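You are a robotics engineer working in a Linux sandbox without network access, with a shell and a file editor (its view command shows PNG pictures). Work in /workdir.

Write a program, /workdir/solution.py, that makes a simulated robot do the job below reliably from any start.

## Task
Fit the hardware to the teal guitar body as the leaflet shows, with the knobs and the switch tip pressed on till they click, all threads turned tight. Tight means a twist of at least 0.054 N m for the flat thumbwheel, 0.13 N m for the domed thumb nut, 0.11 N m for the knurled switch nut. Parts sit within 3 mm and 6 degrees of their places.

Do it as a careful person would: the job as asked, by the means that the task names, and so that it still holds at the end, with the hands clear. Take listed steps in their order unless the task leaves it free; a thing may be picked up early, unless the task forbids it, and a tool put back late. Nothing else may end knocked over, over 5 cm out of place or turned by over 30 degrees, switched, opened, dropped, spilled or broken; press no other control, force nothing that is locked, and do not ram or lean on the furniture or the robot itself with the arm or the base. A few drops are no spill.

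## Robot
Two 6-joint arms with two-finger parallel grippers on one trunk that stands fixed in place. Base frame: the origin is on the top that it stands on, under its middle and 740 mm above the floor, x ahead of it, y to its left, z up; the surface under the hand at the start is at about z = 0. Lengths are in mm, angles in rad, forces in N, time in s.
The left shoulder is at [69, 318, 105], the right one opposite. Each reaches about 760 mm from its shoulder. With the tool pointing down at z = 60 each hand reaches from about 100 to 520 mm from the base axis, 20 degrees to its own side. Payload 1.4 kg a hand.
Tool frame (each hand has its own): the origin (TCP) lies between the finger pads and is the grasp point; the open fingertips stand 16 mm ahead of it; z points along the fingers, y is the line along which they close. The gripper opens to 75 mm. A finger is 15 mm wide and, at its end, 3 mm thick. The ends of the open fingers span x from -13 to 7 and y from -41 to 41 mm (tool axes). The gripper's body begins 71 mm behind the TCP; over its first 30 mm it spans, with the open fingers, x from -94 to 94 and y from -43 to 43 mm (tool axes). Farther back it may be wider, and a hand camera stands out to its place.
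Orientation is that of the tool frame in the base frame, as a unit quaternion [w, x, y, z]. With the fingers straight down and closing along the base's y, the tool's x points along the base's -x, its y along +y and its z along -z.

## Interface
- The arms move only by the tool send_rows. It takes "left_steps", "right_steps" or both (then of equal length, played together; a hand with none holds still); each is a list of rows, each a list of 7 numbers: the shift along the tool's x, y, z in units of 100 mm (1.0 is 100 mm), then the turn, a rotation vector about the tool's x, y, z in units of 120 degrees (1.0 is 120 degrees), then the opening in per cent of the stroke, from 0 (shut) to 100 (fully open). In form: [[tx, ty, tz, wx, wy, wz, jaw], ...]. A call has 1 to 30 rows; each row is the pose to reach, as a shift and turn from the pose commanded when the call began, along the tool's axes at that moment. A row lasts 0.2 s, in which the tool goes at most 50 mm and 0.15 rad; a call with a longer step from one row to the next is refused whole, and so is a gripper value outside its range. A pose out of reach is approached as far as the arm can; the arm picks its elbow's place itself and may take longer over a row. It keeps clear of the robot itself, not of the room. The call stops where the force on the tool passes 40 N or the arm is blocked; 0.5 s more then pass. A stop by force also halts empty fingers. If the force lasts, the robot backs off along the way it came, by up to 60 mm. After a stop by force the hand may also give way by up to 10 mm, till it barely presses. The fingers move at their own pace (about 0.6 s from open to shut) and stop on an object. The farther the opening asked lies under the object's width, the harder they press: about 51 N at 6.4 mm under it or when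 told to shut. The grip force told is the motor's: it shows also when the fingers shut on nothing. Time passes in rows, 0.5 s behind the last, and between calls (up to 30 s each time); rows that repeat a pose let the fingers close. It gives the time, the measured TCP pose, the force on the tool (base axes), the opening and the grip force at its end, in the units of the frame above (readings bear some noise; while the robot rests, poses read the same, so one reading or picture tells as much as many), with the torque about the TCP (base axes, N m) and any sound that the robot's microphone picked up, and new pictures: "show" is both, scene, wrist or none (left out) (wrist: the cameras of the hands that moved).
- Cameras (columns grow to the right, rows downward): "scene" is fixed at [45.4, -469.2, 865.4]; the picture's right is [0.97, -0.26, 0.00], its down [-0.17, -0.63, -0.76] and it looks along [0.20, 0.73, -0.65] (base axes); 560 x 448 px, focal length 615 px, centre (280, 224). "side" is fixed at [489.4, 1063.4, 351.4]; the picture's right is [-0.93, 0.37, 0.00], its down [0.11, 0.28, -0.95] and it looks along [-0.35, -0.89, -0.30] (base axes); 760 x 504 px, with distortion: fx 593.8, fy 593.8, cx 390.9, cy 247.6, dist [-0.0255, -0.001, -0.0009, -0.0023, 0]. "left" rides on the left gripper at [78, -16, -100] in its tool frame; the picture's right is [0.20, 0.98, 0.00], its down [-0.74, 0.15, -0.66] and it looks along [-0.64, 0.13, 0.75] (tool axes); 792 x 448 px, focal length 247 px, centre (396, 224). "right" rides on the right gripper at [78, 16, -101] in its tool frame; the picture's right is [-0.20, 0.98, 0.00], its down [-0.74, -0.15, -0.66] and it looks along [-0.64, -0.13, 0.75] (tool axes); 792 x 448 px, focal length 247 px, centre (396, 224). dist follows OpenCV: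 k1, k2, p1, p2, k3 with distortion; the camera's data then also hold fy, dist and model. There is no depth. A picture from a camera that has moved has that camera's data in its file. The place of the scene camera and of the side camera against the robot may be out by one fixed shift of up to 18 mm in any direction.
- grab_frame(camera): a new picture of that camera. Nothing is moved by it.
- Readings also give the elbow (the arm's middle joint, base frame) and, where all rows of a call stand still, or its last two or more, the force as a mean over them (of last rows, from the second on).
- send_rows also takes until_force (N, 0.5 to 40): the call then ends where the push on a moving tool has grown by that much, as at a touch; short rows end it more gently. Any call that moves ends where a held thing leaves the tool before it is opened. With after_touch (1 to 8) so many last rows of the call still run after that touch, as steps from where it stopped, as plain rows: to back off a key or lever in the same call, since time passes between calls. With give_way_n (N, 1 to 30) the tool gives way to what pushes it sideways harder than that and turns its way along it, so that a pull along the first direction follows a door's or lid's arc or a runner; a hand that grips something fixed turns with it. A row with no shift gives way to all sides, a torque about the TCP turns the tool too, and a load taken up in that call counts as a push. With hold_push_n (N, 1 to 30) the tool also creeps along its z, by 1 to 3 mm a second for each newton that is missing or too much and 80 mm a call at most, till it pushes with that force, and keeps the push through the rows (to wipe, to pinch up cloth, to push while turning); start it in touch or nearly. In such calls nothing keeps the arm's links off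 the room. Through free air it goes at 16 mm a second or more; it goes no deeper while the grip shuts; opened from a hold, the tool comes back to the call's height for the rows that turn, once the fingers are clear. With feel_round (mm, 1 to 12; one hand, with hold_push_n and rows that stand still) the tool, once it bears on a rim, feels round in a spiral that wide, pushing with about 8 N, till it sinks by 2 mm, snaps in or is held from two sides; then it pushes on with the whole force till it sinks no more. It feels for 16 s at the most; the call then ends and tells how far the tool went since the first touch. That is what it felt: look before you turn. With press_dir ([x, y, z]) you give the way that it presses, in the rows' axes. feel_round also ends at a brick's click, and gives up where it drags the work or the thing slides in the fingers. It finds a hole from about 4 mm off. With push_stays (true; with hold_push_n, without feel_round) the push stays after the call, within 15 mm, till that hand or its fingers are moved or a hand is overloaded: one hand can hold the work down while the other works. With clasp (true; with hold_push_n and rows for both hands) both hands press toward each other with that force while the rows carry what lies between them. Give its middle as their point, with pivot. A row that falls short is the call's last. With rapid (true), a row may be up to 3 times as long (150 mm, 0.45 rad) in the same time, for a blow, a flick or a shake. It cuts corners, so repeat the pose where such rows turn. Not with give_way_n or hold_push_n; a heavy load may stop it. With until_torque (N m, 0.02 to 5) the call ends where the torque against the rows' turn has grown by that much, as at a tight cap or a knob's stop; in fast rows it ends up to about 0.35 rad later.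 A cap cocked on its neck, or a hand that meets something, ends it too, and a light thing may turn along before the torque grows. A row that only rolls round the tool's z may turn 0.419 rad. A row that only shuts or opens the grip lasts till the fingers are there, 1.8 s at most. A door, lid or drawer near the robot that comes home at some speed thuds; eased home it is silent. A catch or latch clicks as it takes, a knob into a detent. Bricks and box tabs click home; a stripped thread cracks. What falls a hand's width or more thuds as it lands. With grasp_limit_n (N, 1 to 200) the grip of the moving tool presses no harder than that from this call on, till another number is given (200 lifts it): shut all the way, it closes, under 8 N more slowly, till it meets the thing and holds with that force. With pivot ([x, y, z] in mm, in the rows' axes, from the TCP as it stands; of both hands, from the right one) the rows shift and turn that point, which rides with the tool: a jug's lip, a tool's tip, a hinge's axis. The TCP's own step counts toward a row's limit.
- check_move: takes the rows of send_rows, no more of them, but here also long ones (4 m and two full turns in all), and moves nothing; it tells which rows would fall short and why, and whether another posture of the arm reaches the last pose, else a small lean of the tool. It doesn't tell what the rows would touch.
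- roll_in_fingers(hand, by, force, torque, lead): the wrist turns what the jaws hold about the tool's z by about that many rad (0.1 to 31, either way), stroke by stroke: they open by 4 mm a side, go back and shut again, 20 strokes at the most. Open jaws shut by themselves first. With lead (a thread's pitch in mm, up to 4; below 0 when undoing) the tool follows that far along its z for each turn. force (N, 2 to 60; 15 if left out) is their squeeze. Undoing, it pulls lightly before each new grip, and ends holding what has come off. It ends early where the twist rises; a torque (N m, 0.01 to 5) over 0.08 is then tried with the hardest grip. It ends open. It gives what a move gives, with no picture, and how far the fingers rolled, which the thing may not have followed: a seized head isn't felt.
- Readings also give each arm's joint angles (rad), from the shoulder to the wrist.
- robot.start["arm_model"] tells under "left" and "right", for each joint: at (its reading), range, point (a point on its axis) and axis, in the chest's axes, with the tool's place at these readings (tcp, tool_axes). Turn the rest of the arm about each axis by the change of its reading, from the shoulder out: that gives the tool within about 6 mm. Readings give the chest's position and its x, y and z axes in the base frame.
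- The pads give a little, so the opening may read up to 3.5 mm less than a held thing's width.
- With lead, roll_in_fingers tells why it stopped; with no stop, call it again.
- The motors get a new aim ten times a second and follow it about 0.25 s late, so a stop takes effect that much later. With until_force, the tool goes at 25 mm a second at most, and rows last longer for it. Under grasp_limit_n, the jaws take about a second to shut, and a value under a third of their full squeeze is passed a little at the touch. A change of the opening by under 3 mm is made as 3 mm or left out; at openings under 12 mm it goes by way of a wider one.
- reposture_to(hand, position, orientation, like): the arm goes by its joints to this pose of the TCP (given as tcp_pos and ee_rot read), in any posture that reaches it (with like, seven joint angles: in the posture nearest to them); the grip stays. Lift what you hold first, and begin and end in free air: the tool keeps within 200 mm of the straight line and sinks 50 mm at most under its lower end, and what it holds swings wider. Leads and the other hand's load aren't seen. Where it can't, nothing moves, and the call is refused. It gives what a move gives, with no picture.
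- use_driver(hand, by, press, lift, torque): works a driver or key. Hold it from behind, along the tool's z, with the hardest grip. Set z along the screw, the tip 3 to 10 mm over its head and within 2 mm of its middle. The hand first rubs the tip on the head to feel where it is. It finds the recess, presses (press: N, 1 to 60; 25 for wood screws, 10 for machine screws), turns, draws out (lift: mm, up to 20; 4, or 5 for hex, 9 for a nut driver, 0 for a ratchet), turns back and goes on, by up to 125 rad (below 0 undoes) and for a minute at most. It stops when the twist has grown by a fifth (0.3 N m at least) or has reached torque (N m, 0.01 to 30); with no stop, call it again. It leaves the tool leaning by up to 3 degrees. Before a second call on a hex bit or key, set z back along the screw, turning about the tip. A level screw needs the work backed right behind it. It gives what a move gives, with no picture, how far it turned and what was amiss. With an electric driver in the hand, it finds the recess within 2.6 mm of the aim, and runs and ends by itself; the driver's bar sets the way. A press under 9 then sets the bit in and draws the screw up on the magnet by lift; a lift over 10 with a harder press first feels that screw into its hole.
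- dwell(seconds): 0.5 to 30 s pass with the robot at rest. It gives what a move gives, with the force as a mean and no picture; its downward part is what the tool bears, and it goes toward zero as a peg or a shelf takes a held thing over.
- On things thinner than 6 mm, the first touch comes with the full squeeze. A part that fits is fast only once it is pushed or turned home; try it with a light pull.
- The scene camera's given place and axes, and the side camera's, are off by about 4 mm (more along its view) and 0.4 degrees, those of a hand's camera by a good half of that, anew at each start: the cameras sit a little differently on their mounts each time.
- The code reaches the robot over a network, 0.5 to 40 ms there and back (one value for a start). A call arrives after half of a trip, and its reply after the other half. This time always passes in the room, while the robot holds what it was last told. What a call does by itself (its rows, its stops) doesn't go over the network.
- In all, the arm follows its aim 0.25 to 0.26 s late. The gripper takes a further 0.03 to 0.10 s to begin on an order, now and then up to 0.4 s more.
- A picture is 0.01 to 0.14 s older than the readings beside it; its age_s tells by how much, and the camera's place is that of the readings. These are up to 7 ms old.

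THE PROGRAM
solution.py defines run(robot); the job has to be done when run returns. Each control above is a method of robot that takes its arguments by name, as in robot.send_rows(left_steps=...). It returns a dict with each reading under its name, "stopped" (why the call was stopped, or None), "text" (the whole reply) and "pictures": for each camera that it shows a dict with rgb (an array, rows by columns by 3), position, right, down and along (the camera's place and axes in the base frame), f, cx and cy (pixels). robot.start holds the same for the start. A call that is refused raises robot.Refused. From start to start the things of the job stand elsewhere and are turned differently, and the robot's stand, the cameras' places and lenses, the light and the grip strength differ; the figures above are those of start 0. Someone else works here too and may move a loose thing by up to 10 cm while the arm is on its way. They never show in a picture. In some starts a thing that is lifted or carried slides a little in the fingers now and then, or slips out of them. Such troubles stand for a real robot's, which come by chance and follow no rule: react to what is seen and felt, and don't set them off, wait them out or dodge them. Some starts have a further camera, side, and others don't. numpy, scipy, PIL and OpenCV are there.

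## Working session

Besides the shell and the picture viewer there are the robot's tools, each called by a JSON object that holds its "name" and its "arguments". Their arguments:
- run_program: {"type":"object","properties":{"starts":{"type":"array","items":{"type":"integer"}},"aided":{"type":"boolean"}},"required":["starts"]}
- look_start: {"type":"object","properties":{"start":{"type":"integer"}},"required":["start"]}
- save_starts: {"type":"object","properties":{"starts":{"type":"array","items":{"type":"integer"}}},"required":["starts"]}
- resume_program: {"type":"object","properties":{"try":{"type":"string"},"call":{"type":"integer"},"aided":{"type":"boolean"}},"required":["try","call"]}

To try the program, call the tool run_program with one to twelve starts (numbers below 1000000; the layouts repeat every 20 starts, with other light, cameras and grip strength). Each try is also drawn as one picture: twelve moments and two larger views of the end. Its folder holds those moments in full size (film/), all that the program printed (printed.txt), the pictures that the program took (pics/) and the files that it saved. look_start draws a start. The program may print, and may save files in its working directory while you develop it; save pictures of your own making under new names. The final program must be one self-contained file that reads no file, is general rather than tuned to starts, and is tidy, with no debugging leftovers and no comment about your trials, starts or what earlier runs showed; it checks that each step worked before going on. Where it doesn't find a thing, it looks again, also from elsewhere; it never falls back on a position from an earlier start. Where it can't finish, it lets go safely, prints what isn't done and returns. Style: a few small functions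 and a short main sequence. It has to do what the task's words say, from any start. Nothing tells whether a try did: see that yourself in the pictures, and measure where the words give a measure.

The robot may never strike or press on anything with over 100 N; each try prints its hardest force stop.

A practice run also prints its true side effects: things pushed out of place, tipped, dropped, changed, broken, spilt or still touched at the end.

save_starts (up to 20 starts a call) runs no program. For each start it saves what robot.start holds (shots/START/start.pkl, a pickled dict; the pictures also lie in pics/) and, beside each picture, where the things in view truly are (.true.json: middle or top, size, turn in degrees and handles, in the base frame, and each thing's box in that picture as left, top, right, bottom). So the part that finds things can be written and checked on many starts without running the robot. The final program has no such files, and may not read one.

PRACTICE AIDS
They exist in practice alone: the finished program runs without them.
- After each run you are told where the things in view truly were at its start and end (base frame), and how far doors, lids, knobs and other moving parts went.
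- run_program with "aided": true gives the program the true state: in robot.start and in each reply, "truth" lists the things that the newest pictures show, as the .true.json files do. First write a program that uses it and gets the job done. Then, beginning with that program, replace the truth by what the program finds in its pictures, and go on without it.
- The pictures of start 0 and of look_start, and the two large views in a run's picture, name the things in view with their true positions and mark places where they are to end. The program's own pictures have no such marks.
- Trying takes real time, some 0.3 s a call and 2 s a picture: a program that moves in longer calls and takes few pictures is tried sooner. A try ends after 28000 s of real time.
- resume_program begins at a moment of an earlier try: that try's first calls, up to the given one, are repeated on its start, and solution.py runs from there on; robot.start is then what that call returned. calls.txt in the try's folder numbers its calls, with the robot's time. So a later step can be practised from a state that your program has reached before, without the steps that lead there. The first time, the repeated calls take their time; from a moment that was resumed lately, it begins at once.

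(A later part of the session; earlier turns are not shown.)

```bash
cd /workdir; for r in 112 73 100 105; do echo "=== $r"; grep -E "^(DROPPED|TRUTH|RESULT|TROUBLE|Traceback)" runs/039_start$r/log.txt | grep -v "TROUBLE the held thing left" | cut -c1-150 | sed 's/  */ /g' | awk '{printf "%s | ", $0; if ($1=="RESULT") print ""}' | cut -c1-520; done
```

```text
=== 112
DROPPED at [247.46 14.84 114.95 0.35 -0.33 -39.37] tilt 0 | TRUTH jack plate [305.0, 46.0, 12.0] tilt 67 [-5.0, 28.0] in body [-27.91 181.13 -31.71] | TROUBLE the jack plate is out of reach | TROUBLE the jack plate is no longer where it was | TROUBLE the jack plate is no longer where it was | TROUBLE the jack plate is out of reach | TROUBLE the jack plate is out of reach | TROUBLE the jack plate is no longer where it was | RESULT 0 jack plate LOST the jack plate is no longer where it was | 
DROPPED at [239.07 136.51 111.17 0.46 0.53 92.05] tilt 1 | TRUTH open black pickup [150.0, 45.0, 13.0] tilt 0 [0.0, 26.0] in body [-182.92 181.01 -30.71] | TRUTH covered gold pickup [245.0, 137.0, 13.0] tilt 0 [0.0, 26.0] in body [-87.39 272.47 -30.71] | TRUTH jack plate [305.0, 46.0, 12.0] tilt 67 [-5.0, 28.0] in body [-27.91 181.13 -31.71] | TRUTH open black pickup [150.0, 45.0, 13.0] tilt 0 [0.0, 26.0] in body [-182.92 181.01 -30.71] | TRUTH covered gold pickup [137.0, -58.0, 13.0] tilt 0 [0.0, 26.0] in body [-1
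DROPPED at [223.26 -4.48 105.24 0.5 -0.51 62.44] tilt 1 | TRUTH open black pickup [163.0, 21.0, 19.0] tilt 90 [0.0, 38.0] in body [-169.66 156.42 -25.28] | TRUTH jack plate [305.0, 46.0, 12.0] tilt 67 [-5.0, 28.0] in body [-27.53 180.6 -32.63] | RESULT 2 black pickup LOST the black pickup was not found | 
DROPPED at [309.89 195.47 109.6 0.21 0.11 -32.78] tilt 0 | TRUTH cream switch washer [324.0, 209.0, 2.0] tilt 0 [0.0, 4.0] in body [ -7.63 343.48 -42.89] | TRUTH open black pickup [164.0, 22.0, 19.0] tilt 90 [0.0, 38.0] in body [-168.65 157.41 -25.28] | TRUTH cream switch washer [165.0, -3.0, 40.0] tilt 0 [38.0, 42.0] in body [-167.75 132.44 -4.25] | TROUBLE the washer is no longer where it was | TRUTH open black pickup [164.0, 22.0, 19.0] tilt 90 [0.0, 38.0] in body [-168.65 157.41 -25.28] | TRUTH cream switch was
DROPPED at [ 228.3 9. 125.66 -0.26 -2.99 -117.55] tilt 3 | TRUTH open black pickup [164.0, 22.0, 19.0] tilt 90 [0.0, 38.0] in body [-168.65 157.41 -25.28] | TRUTH jack plate [305.0, 46.0, 12.0] tilt 67 [-5.0, 28.0] in body [-27.53 180.6 -32.63] | TRUTH flat thumbwheel [252.0, 43.0, 3.0] tilt 0 [0.0, 6.0] in body [-80.57 177.89 -41.51] | TRUTH open black pickup [164.0, 22.0, 19.0] tilt 90 [0.0, 38.0] in body [-168.65 157.41 -25.28] | TRUTH jack plate [305.0, 46.0, 12.0] tilt 67 [-5.0, 28.0] in body [-27.53 180.6 -32
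DROPPED at [253.07 58.69 113.34 0.3 0.11 -0.58] tilt 0 | TRUTH open black pickup [164.0, 21.0, 19.0] tilt 90 [0.0, 38.0] in body [-167.45 156.61 -26.04] | TRUTH jack plate [305.0, 46.0, 12.0] tilt 67 [-5.0, 28.0] in body [-26.37 181.18 -32.91] | TRUTH flat thumbwheel [277.0, 75.0, 3.0] tilt 0 [0.0, 6.0] in body [-54.27 210.24 -41.99] | RESULT 5 thumbwheel ok True | 
DROPPED at [385.09 128.55 110.68 0.31 0.51 79.73] tilt 1 | TRUTH cream pickup ring [399.0, 127.0, 4.0] tilt 0 [0.0, 8.0] in body [ 65.93 262.2 -40.89] | TRUTH cream pickup ring [463.0, 147.0, 4.0] tilt 0 [0.0, 8.0] in body [130. 282. -40.78] | TRUTH jack plate [305.0, 46.0, 12.0] tilt 67 [-5.0, 28.0] in body [-28.34 181.52 -32.93] | TRUTH open black pickup [166.0, 20.0, 19.0] tilt 90 [0.0, 38.0] in body [-167.44 155.98 -26.2 ] | TRUTH cream pickup ring [167.0, 15.0, 44.0] tilt 5 [38.0, 50.0] in body [-166.52 151.04
RESULT 7 ring LOST the ring was not found | 
DROPPED at [318.28 5. 113.26 7.89 -4.93 -15.17] tilt 9 | TRUTH jack plate [305.0, 46.0, 12.0] tilt 67 [-5.0, 28.0] in body [-28.34 181.52 -32.93] | TRUTH cream switch washer [195.0, -13.0, 7.0] tilt 161 [-2.0, 17.0] in body [-138.52 122.86 -38.05] | TRUTH flat thumbwheel [308.0, -89.0, 48.0] tilt 0 [45.0, 51.0] in body [-25.86 46.6 3.4 ] | TRUTH flat thumbwheel [382.0, -89.0, 48.0] tilt 0 [45.0, 51.0] in body [48.14 46.36 3.58] | RESULT 8 switch nut ok True | 
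DROPPED at [562.57 301. 107.29 -8.12 -11.52 80. ] tilt 13 | TRUTH tailpiece [566.0, 297.0, 9.0] tilt 90 [0.0, 18.0] in body [232.89 432.3 -34.87] | TROUBLE the tailpiece is no longer where it was | TRUTH tailpiece [552.0, 294.0, 9.0] tilt 90 [0.0, 18.0] in body [218.88 429.33 -34.85] | TROUBLE the tailpiece is no longer where it was | TRUTH tailpiece [552.0, 294.0, 9.0] tilt 90 [0.0, 18.0] in body [218.88 429.33 -34.85] | TROUBLE the tailpiece is no longer where it was | TROUBLE the tailpiece is no longer where it 
DROPPED at [468.58 266.54 116.3 -0.11 0.03 116.92] tilt 0 | TRUTH saddle bridge [471.0, 263.0, 7.0] tilt 90 [0.0, 14.0] in body [137.82 398.5 -36.72] | TRUTH tailpiece [552.0, 294.0, 9.0] tilt 90 [0.0, 18.0] in body [218.88 429.33 -34.85] | TRUTH saddle bridge [471.0, 263.0, 7.0] tilt 90 [0.0, 14.0] in body [137.82 398.5 -36.72] | TRUTH tailpiece [552.0, 294.0, 9.0] tilt 90 [0.0, 18.0] in body [218.88 429.33 -34.85] | TROUBLE the bridge is no longer where it was | TROUBLE the left hand stopped in row 1 (left hand):
TRUTH open black pickup [137.0, 3.0, 19.0] tilt 90 [0.0, 38.0] in body [-196.7 139.18 -24.38] | TRUTH cream pickup ring [141.0, 3.0, 9.0] tilt 10 [0.0, 17.0] in body [-192.72 139.19 -34.39] | TRUTH saddle bridge [183.0, -6.0, 13.0] tilt 88 [-1.0, 26.0] in body [-150.73 130.09 -30.49] | TRUTH cream switch washer [212.0, 10.0, 7.0] tilt 163 [-1.0, 15.0] in body [-121.71 146.04 -36.53] | TROUBLE the fingers do not get round the switch tip | DROPPED at [ 315.95 -127.15 112.51 0.49 0.02 -30.99] tilt 0 | TRUTH saddle bri
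TROUBLE the right hand stopped in row 6 (right hand): the held thing left the tool; the commanded pose is now the measured one | TRUTH open black pickup [137.0, 3.0, 19.0] tilt 90 [0.0, 38.0] in body [-196.7 139.18 -24.38] | TRUTH cream pickup ring [141.0, 3.0, 9.0] tilt 10 [0.0, 17.0] in body [-192.72 139.19 -34.39] | TRUTH saddle bridge [183.0, -6.0, 13.0] tilt 88 [-1.0, 26.0] in body [-150.73 130.09 -30.49] | TRUTH flat thumbwheel [255.0, -83.0, 72.0] tilt 8 [68.0, 77.0] in body [-78.77 52.86 28.26] | TRUTH open
TRUTH covered gold pickup [295.0, -128.0, 60.0] tilt 8 [43.0, 78.0] in body [-38.89 7.79 16.11] | TRUTH saddle bridge [183.0, -6.0, 13.0] tilt 88 [-1.0, 26.0] in body [-150.73 130.09 -30.49] | TRUTH cream switch washer [211.0, 10.0, 7.0] tilt 162 [-1.0, 15.0] in body [-122.71 146.04 -36.53] | TRUTH flat thumbwheel [255.0, -84.0, 72.0] tilt 8 [68.0, 76.0] in body [-78.78 51.86 28.26] | TRUTH flat thumbwheel [328.0, -79.0, 62.0] tilt 8 [57.0, 67.0] in body [-5.79 56.72 18.11] | TROUBLE the fingers do not get round th
DROPPED at [307.12 202.88 122.91 0.25 -1.56 -49.22] tilt 2 | TRUTH black knob [381.0, 222.0, 8.0] tilt 0 [0.0, 16.0] in body [ 47.73 357.68 -35.59] | TRUTH orange knob [264.0, 220.0, 8.0] tilt 180 [0.0, 16.0] in body [-69.27 355.93 -35.35] | TROUBLE the body is not seen clearly | TROUBLE the body is not seen clearly | TROUBLE the body is not seen clearly | TROUBLE the body is not seen clearly | TROUBLE the body is not seen clearly | TROUBLE the body is not seen clearly | RESULT 14 orange knob LOST the body is not s
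TRUTH black knob [381.0, 222.0, 8.0] tilt 0 [0.0, 16.0] in body [134.21 343.46 -39.5 ] | TRUTH orange knob [264.0, 220.0, 8.0] tilt 180 [0.0, 16.0] in body [ 17.84 350.72 -49.49] | TROUBLE the orange knob is no longer where it was | TROUBLE the orange knob slid in the fingers | DROPPED at [172.72 132.48 114.07 -0.35 -0.43 -74.37] tilt 1 | TROUBLE the orange knob is no longer where it was | TROUBLE the orange knob is no longer where it was | TROUBLE the orange knob is no longer where it was | TROUBLE the orange knob
DROPPED at [317.51 343.99 104.93 0.07 0.79 15.01] tilt 1 | TROUBLE the body is not seen clearly | TROUBLE the body is not seen clearly | TROUBLE the body is not seen clearly | TROUBLE the body is not seen clearly | TROUBLE the body is not seen clearly | TROUBLE the body is not seen clearly | RESULT 16 black knob LOST the body is not seen clearly | 
DROPPED at [149.19 81.31 112.73 -0.55 1.49 -30.22] tilt 2 | TROUBLE the black knob does not go on | TROUBLE the body is not seen clearly | TROUBLE the body is not seen clearly | TROUBLE the body is not seen clearly | TROUBLE the body is not seen clearly | TROUBLE the body is not seen clearly | RESULT 17 black knob LOST the body is not seen clearly | 
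=== 73
TRUTH jack plate [376.0, 474.0, 9.0] tilt 0 [0.0, 18.0] in body [ 1.86 422.64 -35.16] | TROUBLE the jack plate is no longer where it was | DROPPED at [420.72 416.21 102.64 -1.37 -3.83 78.14] tilt 4 | TRUTH jack plate [391.0, 449.0, 9.0] tilt 0 [0.0, 18.0] in body [ 18.03 398.38 -35.16] | RESULT 0 jack plate ok True | 
DROPPED at [283.57 313.05 93.38 0.16 -0.28 86.54] tilt 0 | TRUTH covered gold pickup [250.0, 317.0, 13.0] tilt 0 [0.0, 26.0] in body [-116.34 259.75 -32.66] | RESULT 1 gold pickup ok True | 
DROPPED at [210.64 113.13 112.15 -3.62 -5.61 -95.89] tilt 6 | TRUTH open black pickup [91.0, 127.0, 13.0] tilt 180 [0.0, 26.0] in body [-264.47 62.45 -33.03] | RESULT 2 black pickup LOST the black pickup was not found | 
DROPPED at [325.46 417.07 108.39 0.37 0.49 22.4 ] tilt 1 | TRUTH cream switch washer [299.0, 429.0, 2.0] tilt 0 [0.0, 4.0] in body [-71.79 374.45 -43.89] | RESULT 3 washer ok True | 
DROPPED at [214.75 431.54 112.74 0.36 0.61 63.76] tilt 1 | TRUTH flat thumbwheel [190.0, 439.0, 3.0] tilt 0 [0.0, 6.0] in body [-185.15 380.28 -39.8 ] | TRUTH flat thumbwheel [178.0, 471.0, 3.0] tilt 0 [0.0, 6.0] in body [-198.73 411.65 -39.7 ] | RESULT 4 thumbwheel ok True | 
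DROPPED at [316.68 399.32 119.84 -0.16 -0.25 -22.92] tilt 0 | TRUTH flat thumbwheel [282.0, 420.0, 3.0] tilt 0 [0.0, 6.0] in body [-89.41 362.99 -43.97] | RESULT 5 thumbwheel ok True | 
DROPPED at [362.4 73.25 115.32 -1.54 -3.2 3.81] tilt 4 | TRUTH cream pickup ring [365.0, 108.0, 54.0] tilt 12 [43.0, 65.0] in body [ 9.95 56.38 9.92] | TRUTH cream pickup ring [365.0, 108.0, 54.0] tilt 12 [43.0, 65.0] in body [ 9.95 56.38 9.92] | TROUBLE the fingers do not get round the ring | TRUTH cream pickup ring [365.0, 108.0, 54.0] tilt 12 [43.0, 65.0] in body [ 9.95 56.38 9.92] | TROUBLE the fingers do not get round the ring | TRUTH open black pickup [94.0, 136.0, 13.0] tilt 180 [0.0, 26.0] in body [-262.04 
TRUTH open black pickup [87.0, 128.0, 13.0] tilt 180 [0.0, 26.0] in body [-268.61 61.09 -31.91] | TRUTH cream pickup ring [97.0, 108.0, 17.0] tilt 37 [0.0, 35.0] in body [-257.57 41.7 -27.65] | TROUBLE the left hand stopped in row 4 (left hand): the force on the tool passed its limit at 43 N (the readings are from after the stop); the command | TRUTH open black pickup [87.0, 136.0, 16.0] tilt 175 [0.0, 31.0] in body [-269.04 69.11 -29. ] | TRUTH cream pickup ring [96.0, 112.0, 24.0] tilt 88 [0.0, 48.0] in body [-25
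DROPPED at [353.63 -11.03 124.19 -1. 0.53 89.31] tilt 1 | TRUTH flat thumbwheel [382.0, 111.0, 48.0] tilt 0 [45.0, 51.0] in body [26.3 61.05 5.25] | RESULT 8 switch nut ok True | 
TRUTH tailpiece [591.0, 473.0, 7.0] tilt 0 [0.0, 14.0] in body [215.49 435.33 -33.1 ] | TROUBLE the tailpiece is no longer where it was | TRUTH tailpiece [589.0, 470.0, 9.0] tilt 90 [0.0, 18.0] in body [213.63 432.23 -31.12] | TROUBLE the fingers do not get round the tailpiece | TROUBLE the tailpiece is no longer where it was | TRUTH tailpiece [589.0, 470.0, 9.0] tilt 90 [0.0, 18.0] in body [213.63 432.23 -31.12] | TROUBLE the tailpiece is no longer where it was | TRUTH open black pickup [92.0, 146.0, 13.0] tilt 18
DROPPED at [491.26 296.85 116.55 -3.84 -7.6 45.27] tilt 8 | RESULT 10 bridge LOST the bridge was not found | 
TROUBLE the robot is in the way of its left hand | TRUTH open black pickup [95.0, 121.0, 18.0] tilt 167 [0.0, 36.0] in body [-262.88 59.62 -26. ] | TRUTH cream pickup ring [96.0, 81.0, 4.0] tilt 180 [0.0, 8.0] in body [-259.88 19.8 -40.22] | TRUTH tailpiece [95.0, 85.0, 17.0] tilt 90 [8.0, 26.0] in body [-261.13 23.67 -27.2 ] | TROUBLE the fingers do not get round the switch tip | TRUTH open black pickup [95.0, 118.0, 18.0] tilt 168 [0.0, 35.0] in body [-262.73 56.63 -26.02] | TRUTH cream pickup ring [95.0, 75.0, 4
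DROPPED at [333.09 162.85 114.47 -0.42 -0.43 0.8 ] tilt 1 | TRUTH domed thumb nut [317.0, 169.0, 50.0] tilt 0 [43.0, 56.0] in body [-43.59 118.16 7.14] | TROUBLE the body is not seen clearly | TROUBLE the body is not seen clearly | TROUBLE the body is not seen clearly | TROUBLE the body is not seen clearly | TROUBLE the body is not seen clearly | TROUBLE the body is not seen clearly | RESULT 12 domed nut LOST the body is not seen clearly | 
DROPPED at [151.6 118.69 112.28 0.14 0.63 -59.99] tilt 1 | TRUTH open black pickup [65.0, 118.0, 17.0] tilt 164 [0.0, 35.0] in body [-291.77 51.93 -26.07] | TRUTH cream pickup ring [90.0, 69.0, 4.0] tilt 180 [0.0, 8.0] in body [-264.38 4.2 -38.96] | TRUTH tailpiece [89.0, 72.0, 17.0] tilt 90 [8.0, 26.0] in body [-265.53 7.17 -25.97] | TRUTH domed thumb nut [104.0, 159.0, 7.0] tilt 0 [0.0, 13.0] in body [-254.83 94.79 -36.1 ] | TROUBLE the body is not seen clearly | TROUBLE the body is not seen clearly | TROUBLE the
DROPPED at [ 253.69 96.18 111.99 -0.21 -0.2 -138.71] tilt 0 | TRUTH flat thumbwheel [308.0, 111.0, 48.0] tilt 0 [45.0, 51.0] in body [-48.75 56.96 5.15] | TRUTH flat thumbwheel [382.0, 111.0, 48.0] tilt 0 [45.0, 51.0] in body [25.16 60.61 5.21] | TRUTH orange knob [245.0, 112.0, 51.0] tilt 0 [43.0, 59.0] in body [-111.73 54.86 8.09] | RESULT 14 orange knob ok True | 
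DROPPED at [273.63 397.18 109.28 0.01 0.31 10.71] tilt 0 | TROUBLE the orange knob slid in the fingers | TRUTH black knob [310.0, 503.0, 8.0] tilt 0 [0.0, 16.0] in body [-66.43 449.46 -35.71] | TRUTH orange knob [180.0, 440.0, 8.0] tilt 180 [0.0, 16.0] in body [-193.09 380. -35.88] | TROUBLE the orange knob is no longer where it was | TRUTH black knob [310.0, 503.0, 8.0] tilt 0 [0.0, 16.0] in body [-66.43 449.46 -35.71] | TRUTH orange knob [180.0, 440.0, 8.0] tilt 180 [0.0, 16.0] in body [-193.09 380. -35.88] | TRO
DROPPED at [336.16 255.85 117.67 -0.07 -2.02 -45.32] tilt 2 | TROUBLE the body is not seen clearly | TROUBLE the body is not seen clearly | TROUBLE the body is not seen clearly | TROUBLE the body is not seen clearly | TROUBLE the body is not seen clearly | TROUBLE the body is not seen clearly | RESULT 16 black knob LOST the body is not seen clearly | 
DROPPED at [270.32 335.29 110.34 -0.1 -0.1 -7.34] tilt 0 | TROUBLE the black knob is no longer where it was | TROUBLE the body is not seen clearly | TROUBLE the body is not seen clearly | TROUBLE the body is not seen clearly | TROUBLE the body is not seen clearly | TROUBLE the body is not seen clearly | RESULT 17 black knob LOST the body is not seen clearly | 
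=== 100
DROPPED at [419.72 209.94 101.03 0.01 -0.26 103. ] tilt 0 | TRUTH jack plate [451.0, 251.0, 9.0] tilt 0 [0.0, 18.0] in body [104.9 186.57 -34.98] | RESULT 0 jack plate ok True | 
DROPPED at [307.11 316.89 93.72 0.2 0.13 82.8 ] tilt 0 | TRUTH open black pickup [230.0, 325.0, 13.0] tilt 0 [0.0, 26.0] in body [-115.54 260.17 -32.53] | TRUTH covered gold pickup [304.0, 309.0, 13.0] tilt 0 [0.0, 26.0] in body [-41.42 244.75 -32.4 ] | RESULT 1 gold pickup ok True | 
TRUTH open black pickup [199.0, 383.0, 13.0] tilt 0 [0.0, 26.0] in body [-147.33 318.52 -31.39] | TROUBLE the black pickup is no longer where it was | DROPPED at [374.98 252.13 114.16 -1.76 -4.28 26.94] tilt 5 | RESULT 2 black pickup LOST the black pickup was not found | 
DROPPED at [378.3 9.58 115.02 -9.01 -2. 71.32] tilt 9 | RESULT 3 washer ok True | 
DROPPED at [307.47 108.83 116.05 -0.66 -0.33 59.66] tilt 1 | TROUBLE the fingers do not get round the thumbwheel | TROUBLE the thumbwheel does not get tight | TROUBLE the thumbwheel does not get tight | TROUBLE the thumbwheel does not get tight | TROUBLE the thumbwheel does not get tight | TROUBLE the thumbwheel does not get tight | RESULT 4 thumbwheel LOST the thumbwheel does not get tight | 
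DROPPED at [209.44 513.55 108.85 0.09 0.51 41.21] tilt 1 | RESULT 5 thumbwheel ok True | 
DROPPED at [367.48 113.53 115.08 0.19 -0.61 16.68] tilt 1 | RESULT 6 ring ok True | 
DROPPED at [453.69 324.69 110.03 -3.1 -2.3 101.27] tilt 3 | RESULT 7 ring ok True | 
DROPPED at [364.02 173.65 114.88 -0.16 -0.06 9.82] tilt 0 | RESULT 8 switch nut ok True | 
DROPPED at [ 246.12 378.94 110.37 -1. 0.22 -147.82] tilt 1 | RESULT 9 tailpiece ok True | 
DROPPED at [450.07 416.92 110.19 -4.4 -6.16 102.56] tilt 7 | RESULT 10 bridge ok True | 
DROPPED at [202.12 150.01 111.9 0.05 0.1 -33.27] tilt 0 | TROUBLE the switch tip is no longer where it was | TROUBLE the switch tip is no longer where it was | TROUBLE the switch tip is no longer where it was | TROUBLE the switch tip slid in the fingers | TROUBLE the switch tip is no longer where it was | TROUBLE the switch tip slid in the fingers | RESULT 11 switch tip LOST the switch tip slid in the fingers | 
DROPPED at [318.7 200.77 112.92 -0.36 -0.3 6.32] tilt 0 | TROUBLE the domed nut is no longer where it was | TROUBLE the domed nut is no longer where it was | TROUBLE the domed nut is no longer where it was | TROUBLE the domed nut is no longer where it was | TROUBLE the domed nut is no longer where it was | TROUBLE the domed nut does not go on | RESULT 12 domed nut LOST the domed nut does not go on | 
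DROPPED at [151.56 121.82 109.72 0.25 0.59 -60.25] tilt 1 | TROUBLE the domed nut does not go on | TROUBLE the domed nut does not go on | TROUBLE the domed nut does not go on | TROUBLE the domed nut does not go on | TROUBLE the domed nut does not go on | TROUBLE the domed nut does not go on | RESULT 13 domed nut LOST the domed nut does not go on | 
DROPPED at [290.21 151.72 114.61 -0.53 -0.35 44.02] tilt 1 | RESULT 14 orange knob ok True | 
DROPPED at [207.84 397.01 106.46 1.44 -10.82 -11.66] tilt 11 | TROUBLE the orange knob is no longer where it was | TROUBLE the orange knob is no longer where it was | TROUBLE the orange knob is no longer where it was | TROUBLE the orange knob is no longer where it was | TROUBLE the orange knob is no longer where it was | TROUBLE the orange knob is no longer where it was | RESULT 15 orange knob LOST the orange knob is no longer where it was | 
DROPPED at [292.01 191.97 119.84 -0.04 -0.24 6.32] tilt 0 | RESULT 16 black knob ok True | 
DROPPED at [294.3 550.38 111.37 -0.19 0.43 45.86] tilt 0 | TROUBLE the black knob is no longer where it was | TROUBLE the black knob is no longer where it was | TROUBLE the black knob is no longer where it was | TROUBLE the black knob is no longer where it was | TROUBLE the black knob is no longer where it was | TROUBLE the black knob is no longer where it was | RESULT 17 black knob LOST the black knob is no longer where it was | 
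=== 105
TRUTH jack plate [327.0, 423.0, 9.0] tilt 0 [0.0, 18.0] in body [ -6.51 395.96 -35.04] | TROUBLE the jack plate is no longer where it was | DROPPED at [373.31 158.62 106.93 -0.66 -0.38 91.85] tilt 1 | TRUTH jack plate [405.0, 159.0, 12.0] tilt 67 [-5.0, 28.0] in body [ 63.86 129.82 -32.04] | TROUBLE the jack plate is no longer where it was | TROUBLE the jack plate is no longer where it was | TROUBLE the jack plate is no longer where it was | TROUBLE the jack plate is no longer where it was | TROUBLE the jack plate 
DROPPED at [261.15 301.64 107.22 4.05 6.55 119.86] tilt 6 | TRUTH covered gold pickup [279.0, 281.0, 19.0] tilt 90 [0.0, 38.0] in body [-58.58 255.4 -25.04] | RESULT 1 gold pickup LOST the gold pickup was not found | 
DROPPED at [149.48 5.24 98.99 0.38 0.05 -59.72] tilt 0 | TRUTH open black pickup [148.0, 6.0, 13.0] tilt 0 [0.0, 26.0] in body [-197.43 -15.72 -31.04] | RESULT 2 black pickup ok True | 
DROPPED at [150.72 -6.4 110.98 -0.25 0.62 75.11] tilt 1 | TRUTH cream switch washer [151.0, -9.0, 2.0] tilt 0 [0.0, 4.0] in body [-192.5 -30.35 -42.14] | RESULT 3 washer ok True | 
DROPPED at [309.68 321.25 116.58 -0.39 -0.54 -32.66] tilt 1 | TRUTH covered gold pickup [279.0, 281.0, 19.0] tilt 90 [0.0, 38.0] in body [-57.99 255.06 -19.24] | TRUTH flat thumbwheel [323.0, 314.0, 3.0] tilt 0 [0.0, 6.0] in body [-13.03 286.97 -34.78] | RESULT 4 thumbwheel ok True | 
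RESULT 5 thumbwheel LOST the thumbwheel was not found | 
DROPPED at [381.41 169. 117.8 -1.93 -2.01 33.03] tilt 3 | TRUTH cream pickup ring [383.0, 219.0, 8.0] tilt 10 [0.0, 17.0] in body [ 44.68 190.69 -36.46] | TRUTH cream pickup ring [453.0, 240.0, 4.0] tilt 0 [0.0, 8.0] in body [115.13 210.15 -40.41] | TRUTH jack plate [405.0, 159.0, 12.0] tilt 67 [-5.0, 28.0] in body [ 65.37 130.27 -31.93] | RESULT 6 ring ok True | 
TRUTH cream pickup ring [453.0, 240.0, 4.0] tilt 0 [0.0, 8.0] in body [115.54 211.45 -40.57] | TRUTH saddle bridge [438.0, 387.0, 7.0] tilt 0 [0.0, 13.0] in body [103.99 358.76 -37.83] | TRUTH jack plate [405.0, 159.0, 12.0] tilt 67 [-5.0, 28.0] in body [ 65.63 131.61 -32.55] | TROUBLE the ring is no longer where it was | DROPPED at [443.77 254.73 113.65 -0.14 0.09 53.28] tilt 0 | TRUTH cream pickup ring [452.0, 240.0, 4.0] tilt 0 [0.0, 8.0] in body [114.54 211.47 -40.57] | TRUTH jack plate [405.0, 159.0, 12.0] til
DROPPED at [385.22 328.87 112.44 0.12 0.27 -3.79] tilt 0 | TRUTH flat thumbwheel [324.0, 314.0, 3.0] tilt 0 [0.0, 6.0] in body [-11.18 286.64 -38.09] | TRUTH domed thumb nut [340.0, 359.0, 7.0] tilt 0 [0.0, 13.0] in body [ 6.15 331.12 -33.75] | RESULT 8 switch nut ok True | 
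DROPPED at [367.95 133.96 110.61 -1.12 -0.82 11.77] tilt 1 | TRUTH tailpiece [381.0, 197.0, 9.0] tilt 90 [0.0, 18.0] in body [ 41.9 170.37 -30.01] | TRUTH jack plate [404.0, 159.0, 12.0] tilt 67 [-5.0, 28.0] in body [ 63.81 131.71 -27.26] | TRUTH tailpiece [381.0, 197.0, 9.0] tilt 90 [0.0, 18.0] in body [ 41.9 170.37 -30.01] | TRUTH jack plate [404.0, 159.0, 12.0] tilt 67 [-5.0, 28.0] in body [ 63.81 131.71 -27.26] | TROUBLE the tailpiece is no longer where it was | TROUBLE the tailpiece slid in the fingers | TRUTH
DROPPED at [399.34 158.6 112.66 0.23 0.15 24.62] tilt 0 | TRUTH saddle bridge [396.0, 187.0, 7.0] tilt 0 [0.0, 13.0] in body [ 57.61 158.21 -35.32] | TRUTH jack plate [413.0, 155.0, 12.0] tilt 67 [-5.0, 28.0] in body [ 73.62 125.76 -30.01] | RESULT 10 bridge ok True | 
DROPPED at [386.9 -50.81 114.36 -1.98 -3.88 135.68] tilt 3 | TRUTH saddle bridge [345.0, 60.0, 55.0] tilt 5 [45.0, 66.0] in body [ 1.89 31.78 13.21] | TRUTH tailpiece [155.0, 119.0, 9.0] tilt 90 [0.0, 18.0] in body [-186.38 95.22 -33.98] | TROUBLE the switch tip is no longer where it was | TRUTH saddle bridge [345.0, 60.0, 55.0] tilt 5 [45.0, 66.0] in body [ 1.89 31.78 13.21] | TRUTH tailpiece [155.0, 119.0, 9.0] tilt 90 [0.0, 18.0] in body [-186.38 95.22 -33.98] | TROUBLE the switch tip is no longer where it was |
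DROPPED at [274.07 389.23 115.07 -0.45 -0.32 48.93] tilt 1 | TRUTH domed thumb nut [230.0, 421.0, 7.0] tilt 180 [0.0, 13.0] in body [-104.14 395.33 -36.18] | TRUTH domed thumb nut [340.0, 359.0, 7.0] tilt 0 [0.0, 13.0] in body [ 4.34 330.7 -35.43] | RESULT 12 domed nut ok True | 
TRUTH domed thumb nut [230.0, 421.0, 7.0] tilt 180 [0.0, 13.0] in body [-103.84 396.02 -39.31] | TROUBLE the domed nut is no longer where it was | DROPPED at [212.63 431.3 109.7 -0.02 0.73 14.83] tilt 1 | TRUTH domed thumb nut [221.0, 409.0, 9.0] tilt 90 [-4.0, 22.0] in body [-113.13 384.25 -37.25] | TROUBLE the domed nut slid in the fingers | TRUTH tailpiece [141.0, 119.0, 9.0] tilt 90 [0.0, 18.0] in body [-199.99 96.24 -35.12] | TRUTH domed thumb nut [112.0, 96.0, 9.0] tilt 90 [-4.0, 22.0] in body [-229.52 73.93 
DROPPED at [278.18 332.95 112.39 -0.2 0.18 -19.31] tilt 0 | TRUTH flat thumbwheel [324.0, 314.0, 3.0] tilt 0 [0.0, 6.0] in body [-13.3 287.31 -38.47] | TRUTH black knob [294.0, 462.0, 8.0] tilt 0 [0.0, 16.0] in body [-40.03 435.95 -33.73] | TRUTH orange knob [274.0, 233.0, 8.0] tilt 0 [0.0, 16.0] in body [-65.08 207.44 -33.42] | RESULT 14 orange knob ok True | 
DROPPED at [343.56 197.11 113.19 0.15 -0.42 -86.35] tilt 0 | TRUTH jack plate [414.0, 151.0, 12.0] tilt 70 [-5.0, 28.0] in body [ 73.11 121.77 -32.8 ] | TRUTH flat thumbwheel [324.0, 314.0, 3.0] tilt 0 [0.0, 6.0] in body [-12.35 287.19 -41.82] | TRUTH orange knob [362.0, 212.0, 8.0] tilt 180 [0.0, 16.0] in body [ 22.82 184.18 -36.84] | TRUTH jack plate [414.0, 151.0, 12.0] tilt 70 [-5.0, 28.0] in body [ 73.11 121.77 -32.8 ] | TRUTH flat thumbwheel [324.0, 314.0, 3.0] tilt 0 [0.0, 6.0] in body [-12.35 287.19 -41.82]
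DROPPED at [266.13 412.87 110.66 0.12 -0.01 13.17] tilt 0 | TRUTH flat thumbwheel [324.0, 314.0, 3.0] tilt 0 [0.0, 6.0] in body [-12.35 287.19 -41.82] | TRUTH black knob [254.0, 412.0, 8.0] tilt 0 [0.0, 16.0] in body [-79.64 387.08 -36.85] | TRUTH black knob [294.0, 462.0, 8.0] tilt 0 [0.0, 16.0] in body [-38.28 435.96 -36.75] | RESULT 16 black knob ok True | 
DROPPED at [300. 420.97 112.5 -0.01 0.18 8.13] tilt 0 | TROUBLE the black knob is no longer where it was | TROUBLE the black knob is no longer where it was | TROUBLE the black knob is no longer where it was | TROUBLE the black knob is no longer where it was | TROUBLE the black knob is no longer where it was | TROUBLE the black knob is no longer where it was | RESULT 17 black knob LOST the black knob is no longer where it was | 
```

```bash
cd /workdir; for r in 112 73 100 105; do echo "=== $r"; grep -E -A1 "^DROP " runs/039_start$r/log.txt | grep -v "^--" | paste - - | sed 's/  */ /g; s/part \[[^]]*\]//' | cut -c1-120; done; grep -n -B12 "right hand stopped in row 6" runs/039_start112/log.txt | cut -c1-150
```

```text
=== 112
DROP jack plate swing row 16 of 24 	 #85 t=128.9 rows l n=17 z=134.1 Fz=-1.6 gap=44.1 
DROP gold pickup rise row 2 of 2 	 #610 t=539.4 rows l n=3 z=128.2 Fz=-1.4 gap=53.4 heard: thud
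DROP black pickup swing row 2 of 11 	 #732 t=657.4 rows r n=3 z=134.5 Fz=1.0 gap=54.2 
DROP washer swing row 1 of 14 	 #873 t=802.3 rows l n=2 z=126.7 Fz=-0.1 gap=50.3 heard: thud
DROP thumbwheel swing row 9 of 18 	 #1141 t=1071.8 rows l n=10 z=145.0 Fz=-2.9 gap=36.7 heard: thud
DROP thumbwheel swing row 3 of 8 	 #1376 t=1342.0 rows l n=4 z=132.8 Fz=0.9 gap=37.1 heard: thud
DROP ring rise row 2 of 2 	 #1481 t=1467.1 rows l n=3 z=130.8 Fz=-0.4 gap=64.4 heard: thud
DROP switch nut swing row 2 of 10 	 #1805 t=1808.2 rows r n=3 z=130.3 Fz=2.8 gap=35.5 
DROP tailpiece rise row 2 of 2 	 #1933 t=1974.7 rows l n=3 z=135.3 Fz=-3.0 gap=33.9 
DROP bridge rise row 2 of 2 	 #2132 t=2180.4 rows l n=3 z=135.9 Fz=-1.1 gap=30.0 heard: thud
DROP switch tip swing row 15 of 24 	 #2593 t=2660.5 rows r n=16 z=129.0 Fz=0.6 gap=26.5 
DROP domed nut swing row 6 of 14 	 #2838 t=2852.1 rows l n=7 z=145.3 Fz=-0.8 gap=34.3 
DROP orange knob swing row 6 of 24 	 #3269 t=3337.5 rows l n=7 z=140.7 Fz=-0.6 gap=39.8 heard: thud
DROP orange knob swing row 9 of 12 	 #3422 t=3501.6 rows l n=10 z=130.8 Fz=0.8 gap=39.8 heard: thud
DROP black knob rise row 2 of 2 	 #3599 t=3673.0 rows l n=3 z=122.6 Fz=-1.4 gap=39.8 
DROP black knob swing row 3 of 14 	 #3816 t=3886.9 rows l n=4 z=130.5 Fz=-0.9 gap=39.0 heard: thud
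=== 73
DROP jack plate swing row 1 of 24 	 #90 t=132.5 rows l n=2 z=126.8 Fz=0.2 gap=44.3 heard: thud
DROP gold pickup rise row 2 of 2 	 #163 t=205.8 rows l n=3 z=122.0 Fz=-0.4 gap=54.4 
DROP black pickup swing row 1 of 6 	 #227 t=261.7 rows l n=2 z=133.0 Fz=-0.4 gap=54.0 
DROP washer rise row 2 of 2 	 #363 t=394.2 rows l n=3 z=125.0 Fz=-0.6 gap=50.4 heard: thud
DROP thumbwheel rise row 2 of 3 	 #436 t=461.6 rows l n=3 z=129.1 Fz=-0.2 gap=37.4 heard: thud
DROP thumbwheel swing row 8 of 24 	 #518 t=564.6 rows l n=9 z=135.2 Fz=0.2 gap=36.7 heard: thud
DROP ring swing row 9 of 11 	 #607 t=669.0 rows l n=10 z=130.4 Fz=-2.0 gap=64.4 
DROP ring swing row 29 of 29 	 #900 t=970.4 rows l n=30 z=127.1 Fz=-0.1 gap=64.4 heard: thud
DROP switch nut swing row 4 of 7 	 #973 t=1042.4 rows r n=5 z=142.8 Fz=-2.8 gap=35.6 
DROP bridge swing row 2 of 10 	 #1374 t=1495.2 rows l n=3 z=127.3 Fz=0.5 gap=30.2 
DROP domed nut swing row 7 of 9 	 #10903 t=2238.5 rows l n=8 z=130.3 Fz=-0.7 gap=33.8 
DROP domed nut rise row 2 of 2 	 #11122 t=2455.7 rows l n=3 z=128.8 Fz=-0.8 gap=33.8 heard: thud
DROP orange knob swing row 22 of 24 	 #11291 t=2629.3 rows l n=23 z=124.6 Fz=-0.4 gap=39.2 
DROP orange knob swing row 1 of 24 	 #11351 t=2689.8 rows l n=2 z=125.4 Fz=-0.6 gap=39.6 heard: thud
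DROP black knob swing row 9 of 18 	 #11615 t=2924.8 rows l n=10 z=132.7 Fz=0.9 gap=39.2 heard: thud
DROP black knob swing row 4 of 18 	 #11785 t=3096.6 rows l n=5 z=126.4 Fz=-0.4 gap=39.2 heard: thud
=== 100
DROP jack plate swing row 4 of 11 	 #83 t=128.9 rows l n=5 z=126.9 Fz=-0.4 gap=43.9 heard: thud
DROP gold pickup rise row 2 of 2 	 #134 t=179.3 rows l n=3 z=126.4 Fz=-0.8 gap=54.5 heard: thud
DROP black pickup swing row 4 of 12 	 #197 t=239.7 rows l n=5 z=146.4 Fz=-1.6 gap=54.5 heard: thud
DROP washer swing row 11 of 11 	 #332 t=375.9 rows l n=12 z=131.9 Fz=-0.6 gap=49.7 
DROP thumbwheel swing row 12 of 12 	 #381 t=425.9 rows l n=13 z=133.0 Fz=-0.3 gap=37.2 
DROP thumbwheel rise row 2 of 2 	 #985 t=1371.7 rows l n=3 z=124.9 Fz=-0.3 gap=37.2 heard: thud
DROP ring swing row 10 of 14 	 #1077 t=1478.2 rows l n=11 z=132.0 Fz=-0.7 gap=64.3 
DROP ring rise row 2 of 2 	 #1146 t=1546.0 rows l n=3 z=125.0 Fz=-1.1 gap=64.3 heard: thud
DROP switch nut swing row 5 of 13 	 #1197 t=1595.0 rows l n=6 z=131.9 Fz=0.3 gap=35.3 
DROP tailpiece rise row 2 of 2 	 #1358 t=1799.7 rows l n=3 z=126.6 Fz=-0.3 gap=34.3 heard: thud
DROP bridge swing row 1 of 12 	 #1412 t=1846.7 rows l n=2 z=125.4 Fz=-0.9 gap=30.0 heard: thud
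DROP switch tip swing row 1 of 18 	 #1468 t=1897.9 rows l n=2 z=128.1 Fz=0.1 gap=26.4 
DROP domed nut swing row 6 of 9 	 #1652 t=2076.4 rows l n=7 z=130.0 Fz=-0.1 gap=33.6 
DROP domed nut rise row 2 of 2 	 #1954 t=2420.5 rows l n=3 z=125.8 Fz=0.6 gap=33.6 heard: thud
DROP orange knob swing row 7 of 10 	 #3058 t=3692.1 rows l n=8 z=131.7 Fz=0.2 gap=39.8 
DROP orange knob swing row 8 of 16 	 #3230 t=3760.8 rows l n=9 z=123.0 Fz=0.4 gap=39.8 heard: thud
DROP black knob swing row 6 of 9 	 #3351 t=3873.0 rows l n=7 z=136.8 Fz=0.1 gap=39.1 
DROP black knob rise row 2 of 2 	 #3403 t=3918.8 rows l n=3 z=127.3 Fz=0.3 gap=39.1 heard: thud
=== 105
DROP jack plate swing row 6 of 12 	 #92 t=140.3 rows l n=7 z=136.9 Fz=-1.8 gap=44.1 
DROP gold pickup rise row 2 of 3 	 #506 t=567.2 rows l n=3 z=126.0 Fz=-2.5 gap=54.2 
DROP black pickup rise row 2 of 2 	 #665 t=733.0 rows r n=3 z=130.0 Fz=-0.1 gap=54.2 heard: thud
DROP washer rise row 2 of 2 	 #739 t=805.7 rows r n=3 z=127.6 Fz=0.0 gap=49.9 heard: thud
DROP thumbwheel swing row 14 of 29 	 #787 t=851.8 rows l n=15 z=133.6 Fz=-1.8 gap=36.7 heard: thud
DROP ring swing row 4 of 10 	 #987 t=1079.2 rows l n=5 z=137.5 Fz=0.4 gap=64.4 
DROP ring rise row 2 of 2 	 #1048 t=1134.8 rows l n=3 z=133.0 Fz=-0.8 gap=64.4 heard: thud
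DROP switch nut swing row 1 of 18 	 #1124 t=1212.5 rows l n=2 z=129.3 Fz=0.1 gap=35.5 heard: thud
DROP tailpiece swing row 11 of 14 	 #1266 t=1403.8 rows l n=12 z=129.0 Fz=-1.0 gap=34.3 
DROP bridge swing row 6 of 10 	 #1557 t=1696.7 rows l n=7 z=131.4 Fz=0.2 gap=30.0 
DROP switch tip swing row 7 of 10 	 #1628 t=1774.8 rows r n=8 z=129.6 Fz=-0.2 gap=25.7 
DROP domed nut swing row 2 of 11 	 #1856 t=2024.8 rows l n=3 z=132.2 Fz=0.8 gap=33.5 heard: thud
DROP domed nut rise row 2 of 2 	 #1974 t=2171.4 rows l n=3 z=125.5 Fz=-0.4 gap=34.3 heard: thud
DROP orange knob swing row 5 of 24 	 #2405 t=2569.6 rows l n=6 z=129.0 Fz=-0.3 gap=40.2 
DROP orange knob swing row 15 of 24 	 #2500 t=2662.2 rows l n=16 z=130.9 Fz=0.1 gap=39.8 
DROP black knob swing row 4 of 24 	 #2592 t=2744.6 rows l n=5 z=127.3 Fz=-0.1 gap=40.2 heard: thud
DROP black knob swing row 3 of 24 	 #2643 t=2796.8 rows l n=4 z=129.7 Fz=0.6 gap=39.4 heard: thud
3200-    part [ 222.26 -107.73   45.16   -0.      0.      0.03] like 0.62
3201-    landed True [-0.19 -1.37]
3202-  #2691 t=2758.0 rows r n=1  z=60.8 Fz=2.9 gap=5.5 
3203-  #2692 t=2758.7 rows r n=1  z=76.1 Fz=-13.3 gap=5.5 
3204-  [view 877]
3205-    held [ 0.19  0.   -0.1 ] [ 0.19  0.   -0.1   0.    0.21 -0.  ] like 0.00 sup 0.00
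3206-TROUBLE the switch tip slid in the fingers
3207-RESULT 11 switch tip LOST the switch tip slid in the fingers
3208-CHECKPOINT 2693 12 domed nut held
3209-  #2694 t=2759.5 rows r n=1  z=76.2 Fz=-12.1 gap=5.5 
3210-  #2697 t=2760.7 rows r n=2  z=118.5 Fz=-14.4 gap=5.9 
3211-  #2698 t=2763.1 rows r n=6  z=139.9 Fz=-0.1 gap=0.0 stopped in row 6 (right hand): the held thing left the tool
3212:TROUBLE the right hand stopped in row 6 (right hand): the held thing left the tool; the commanded pose is now the measured one
```

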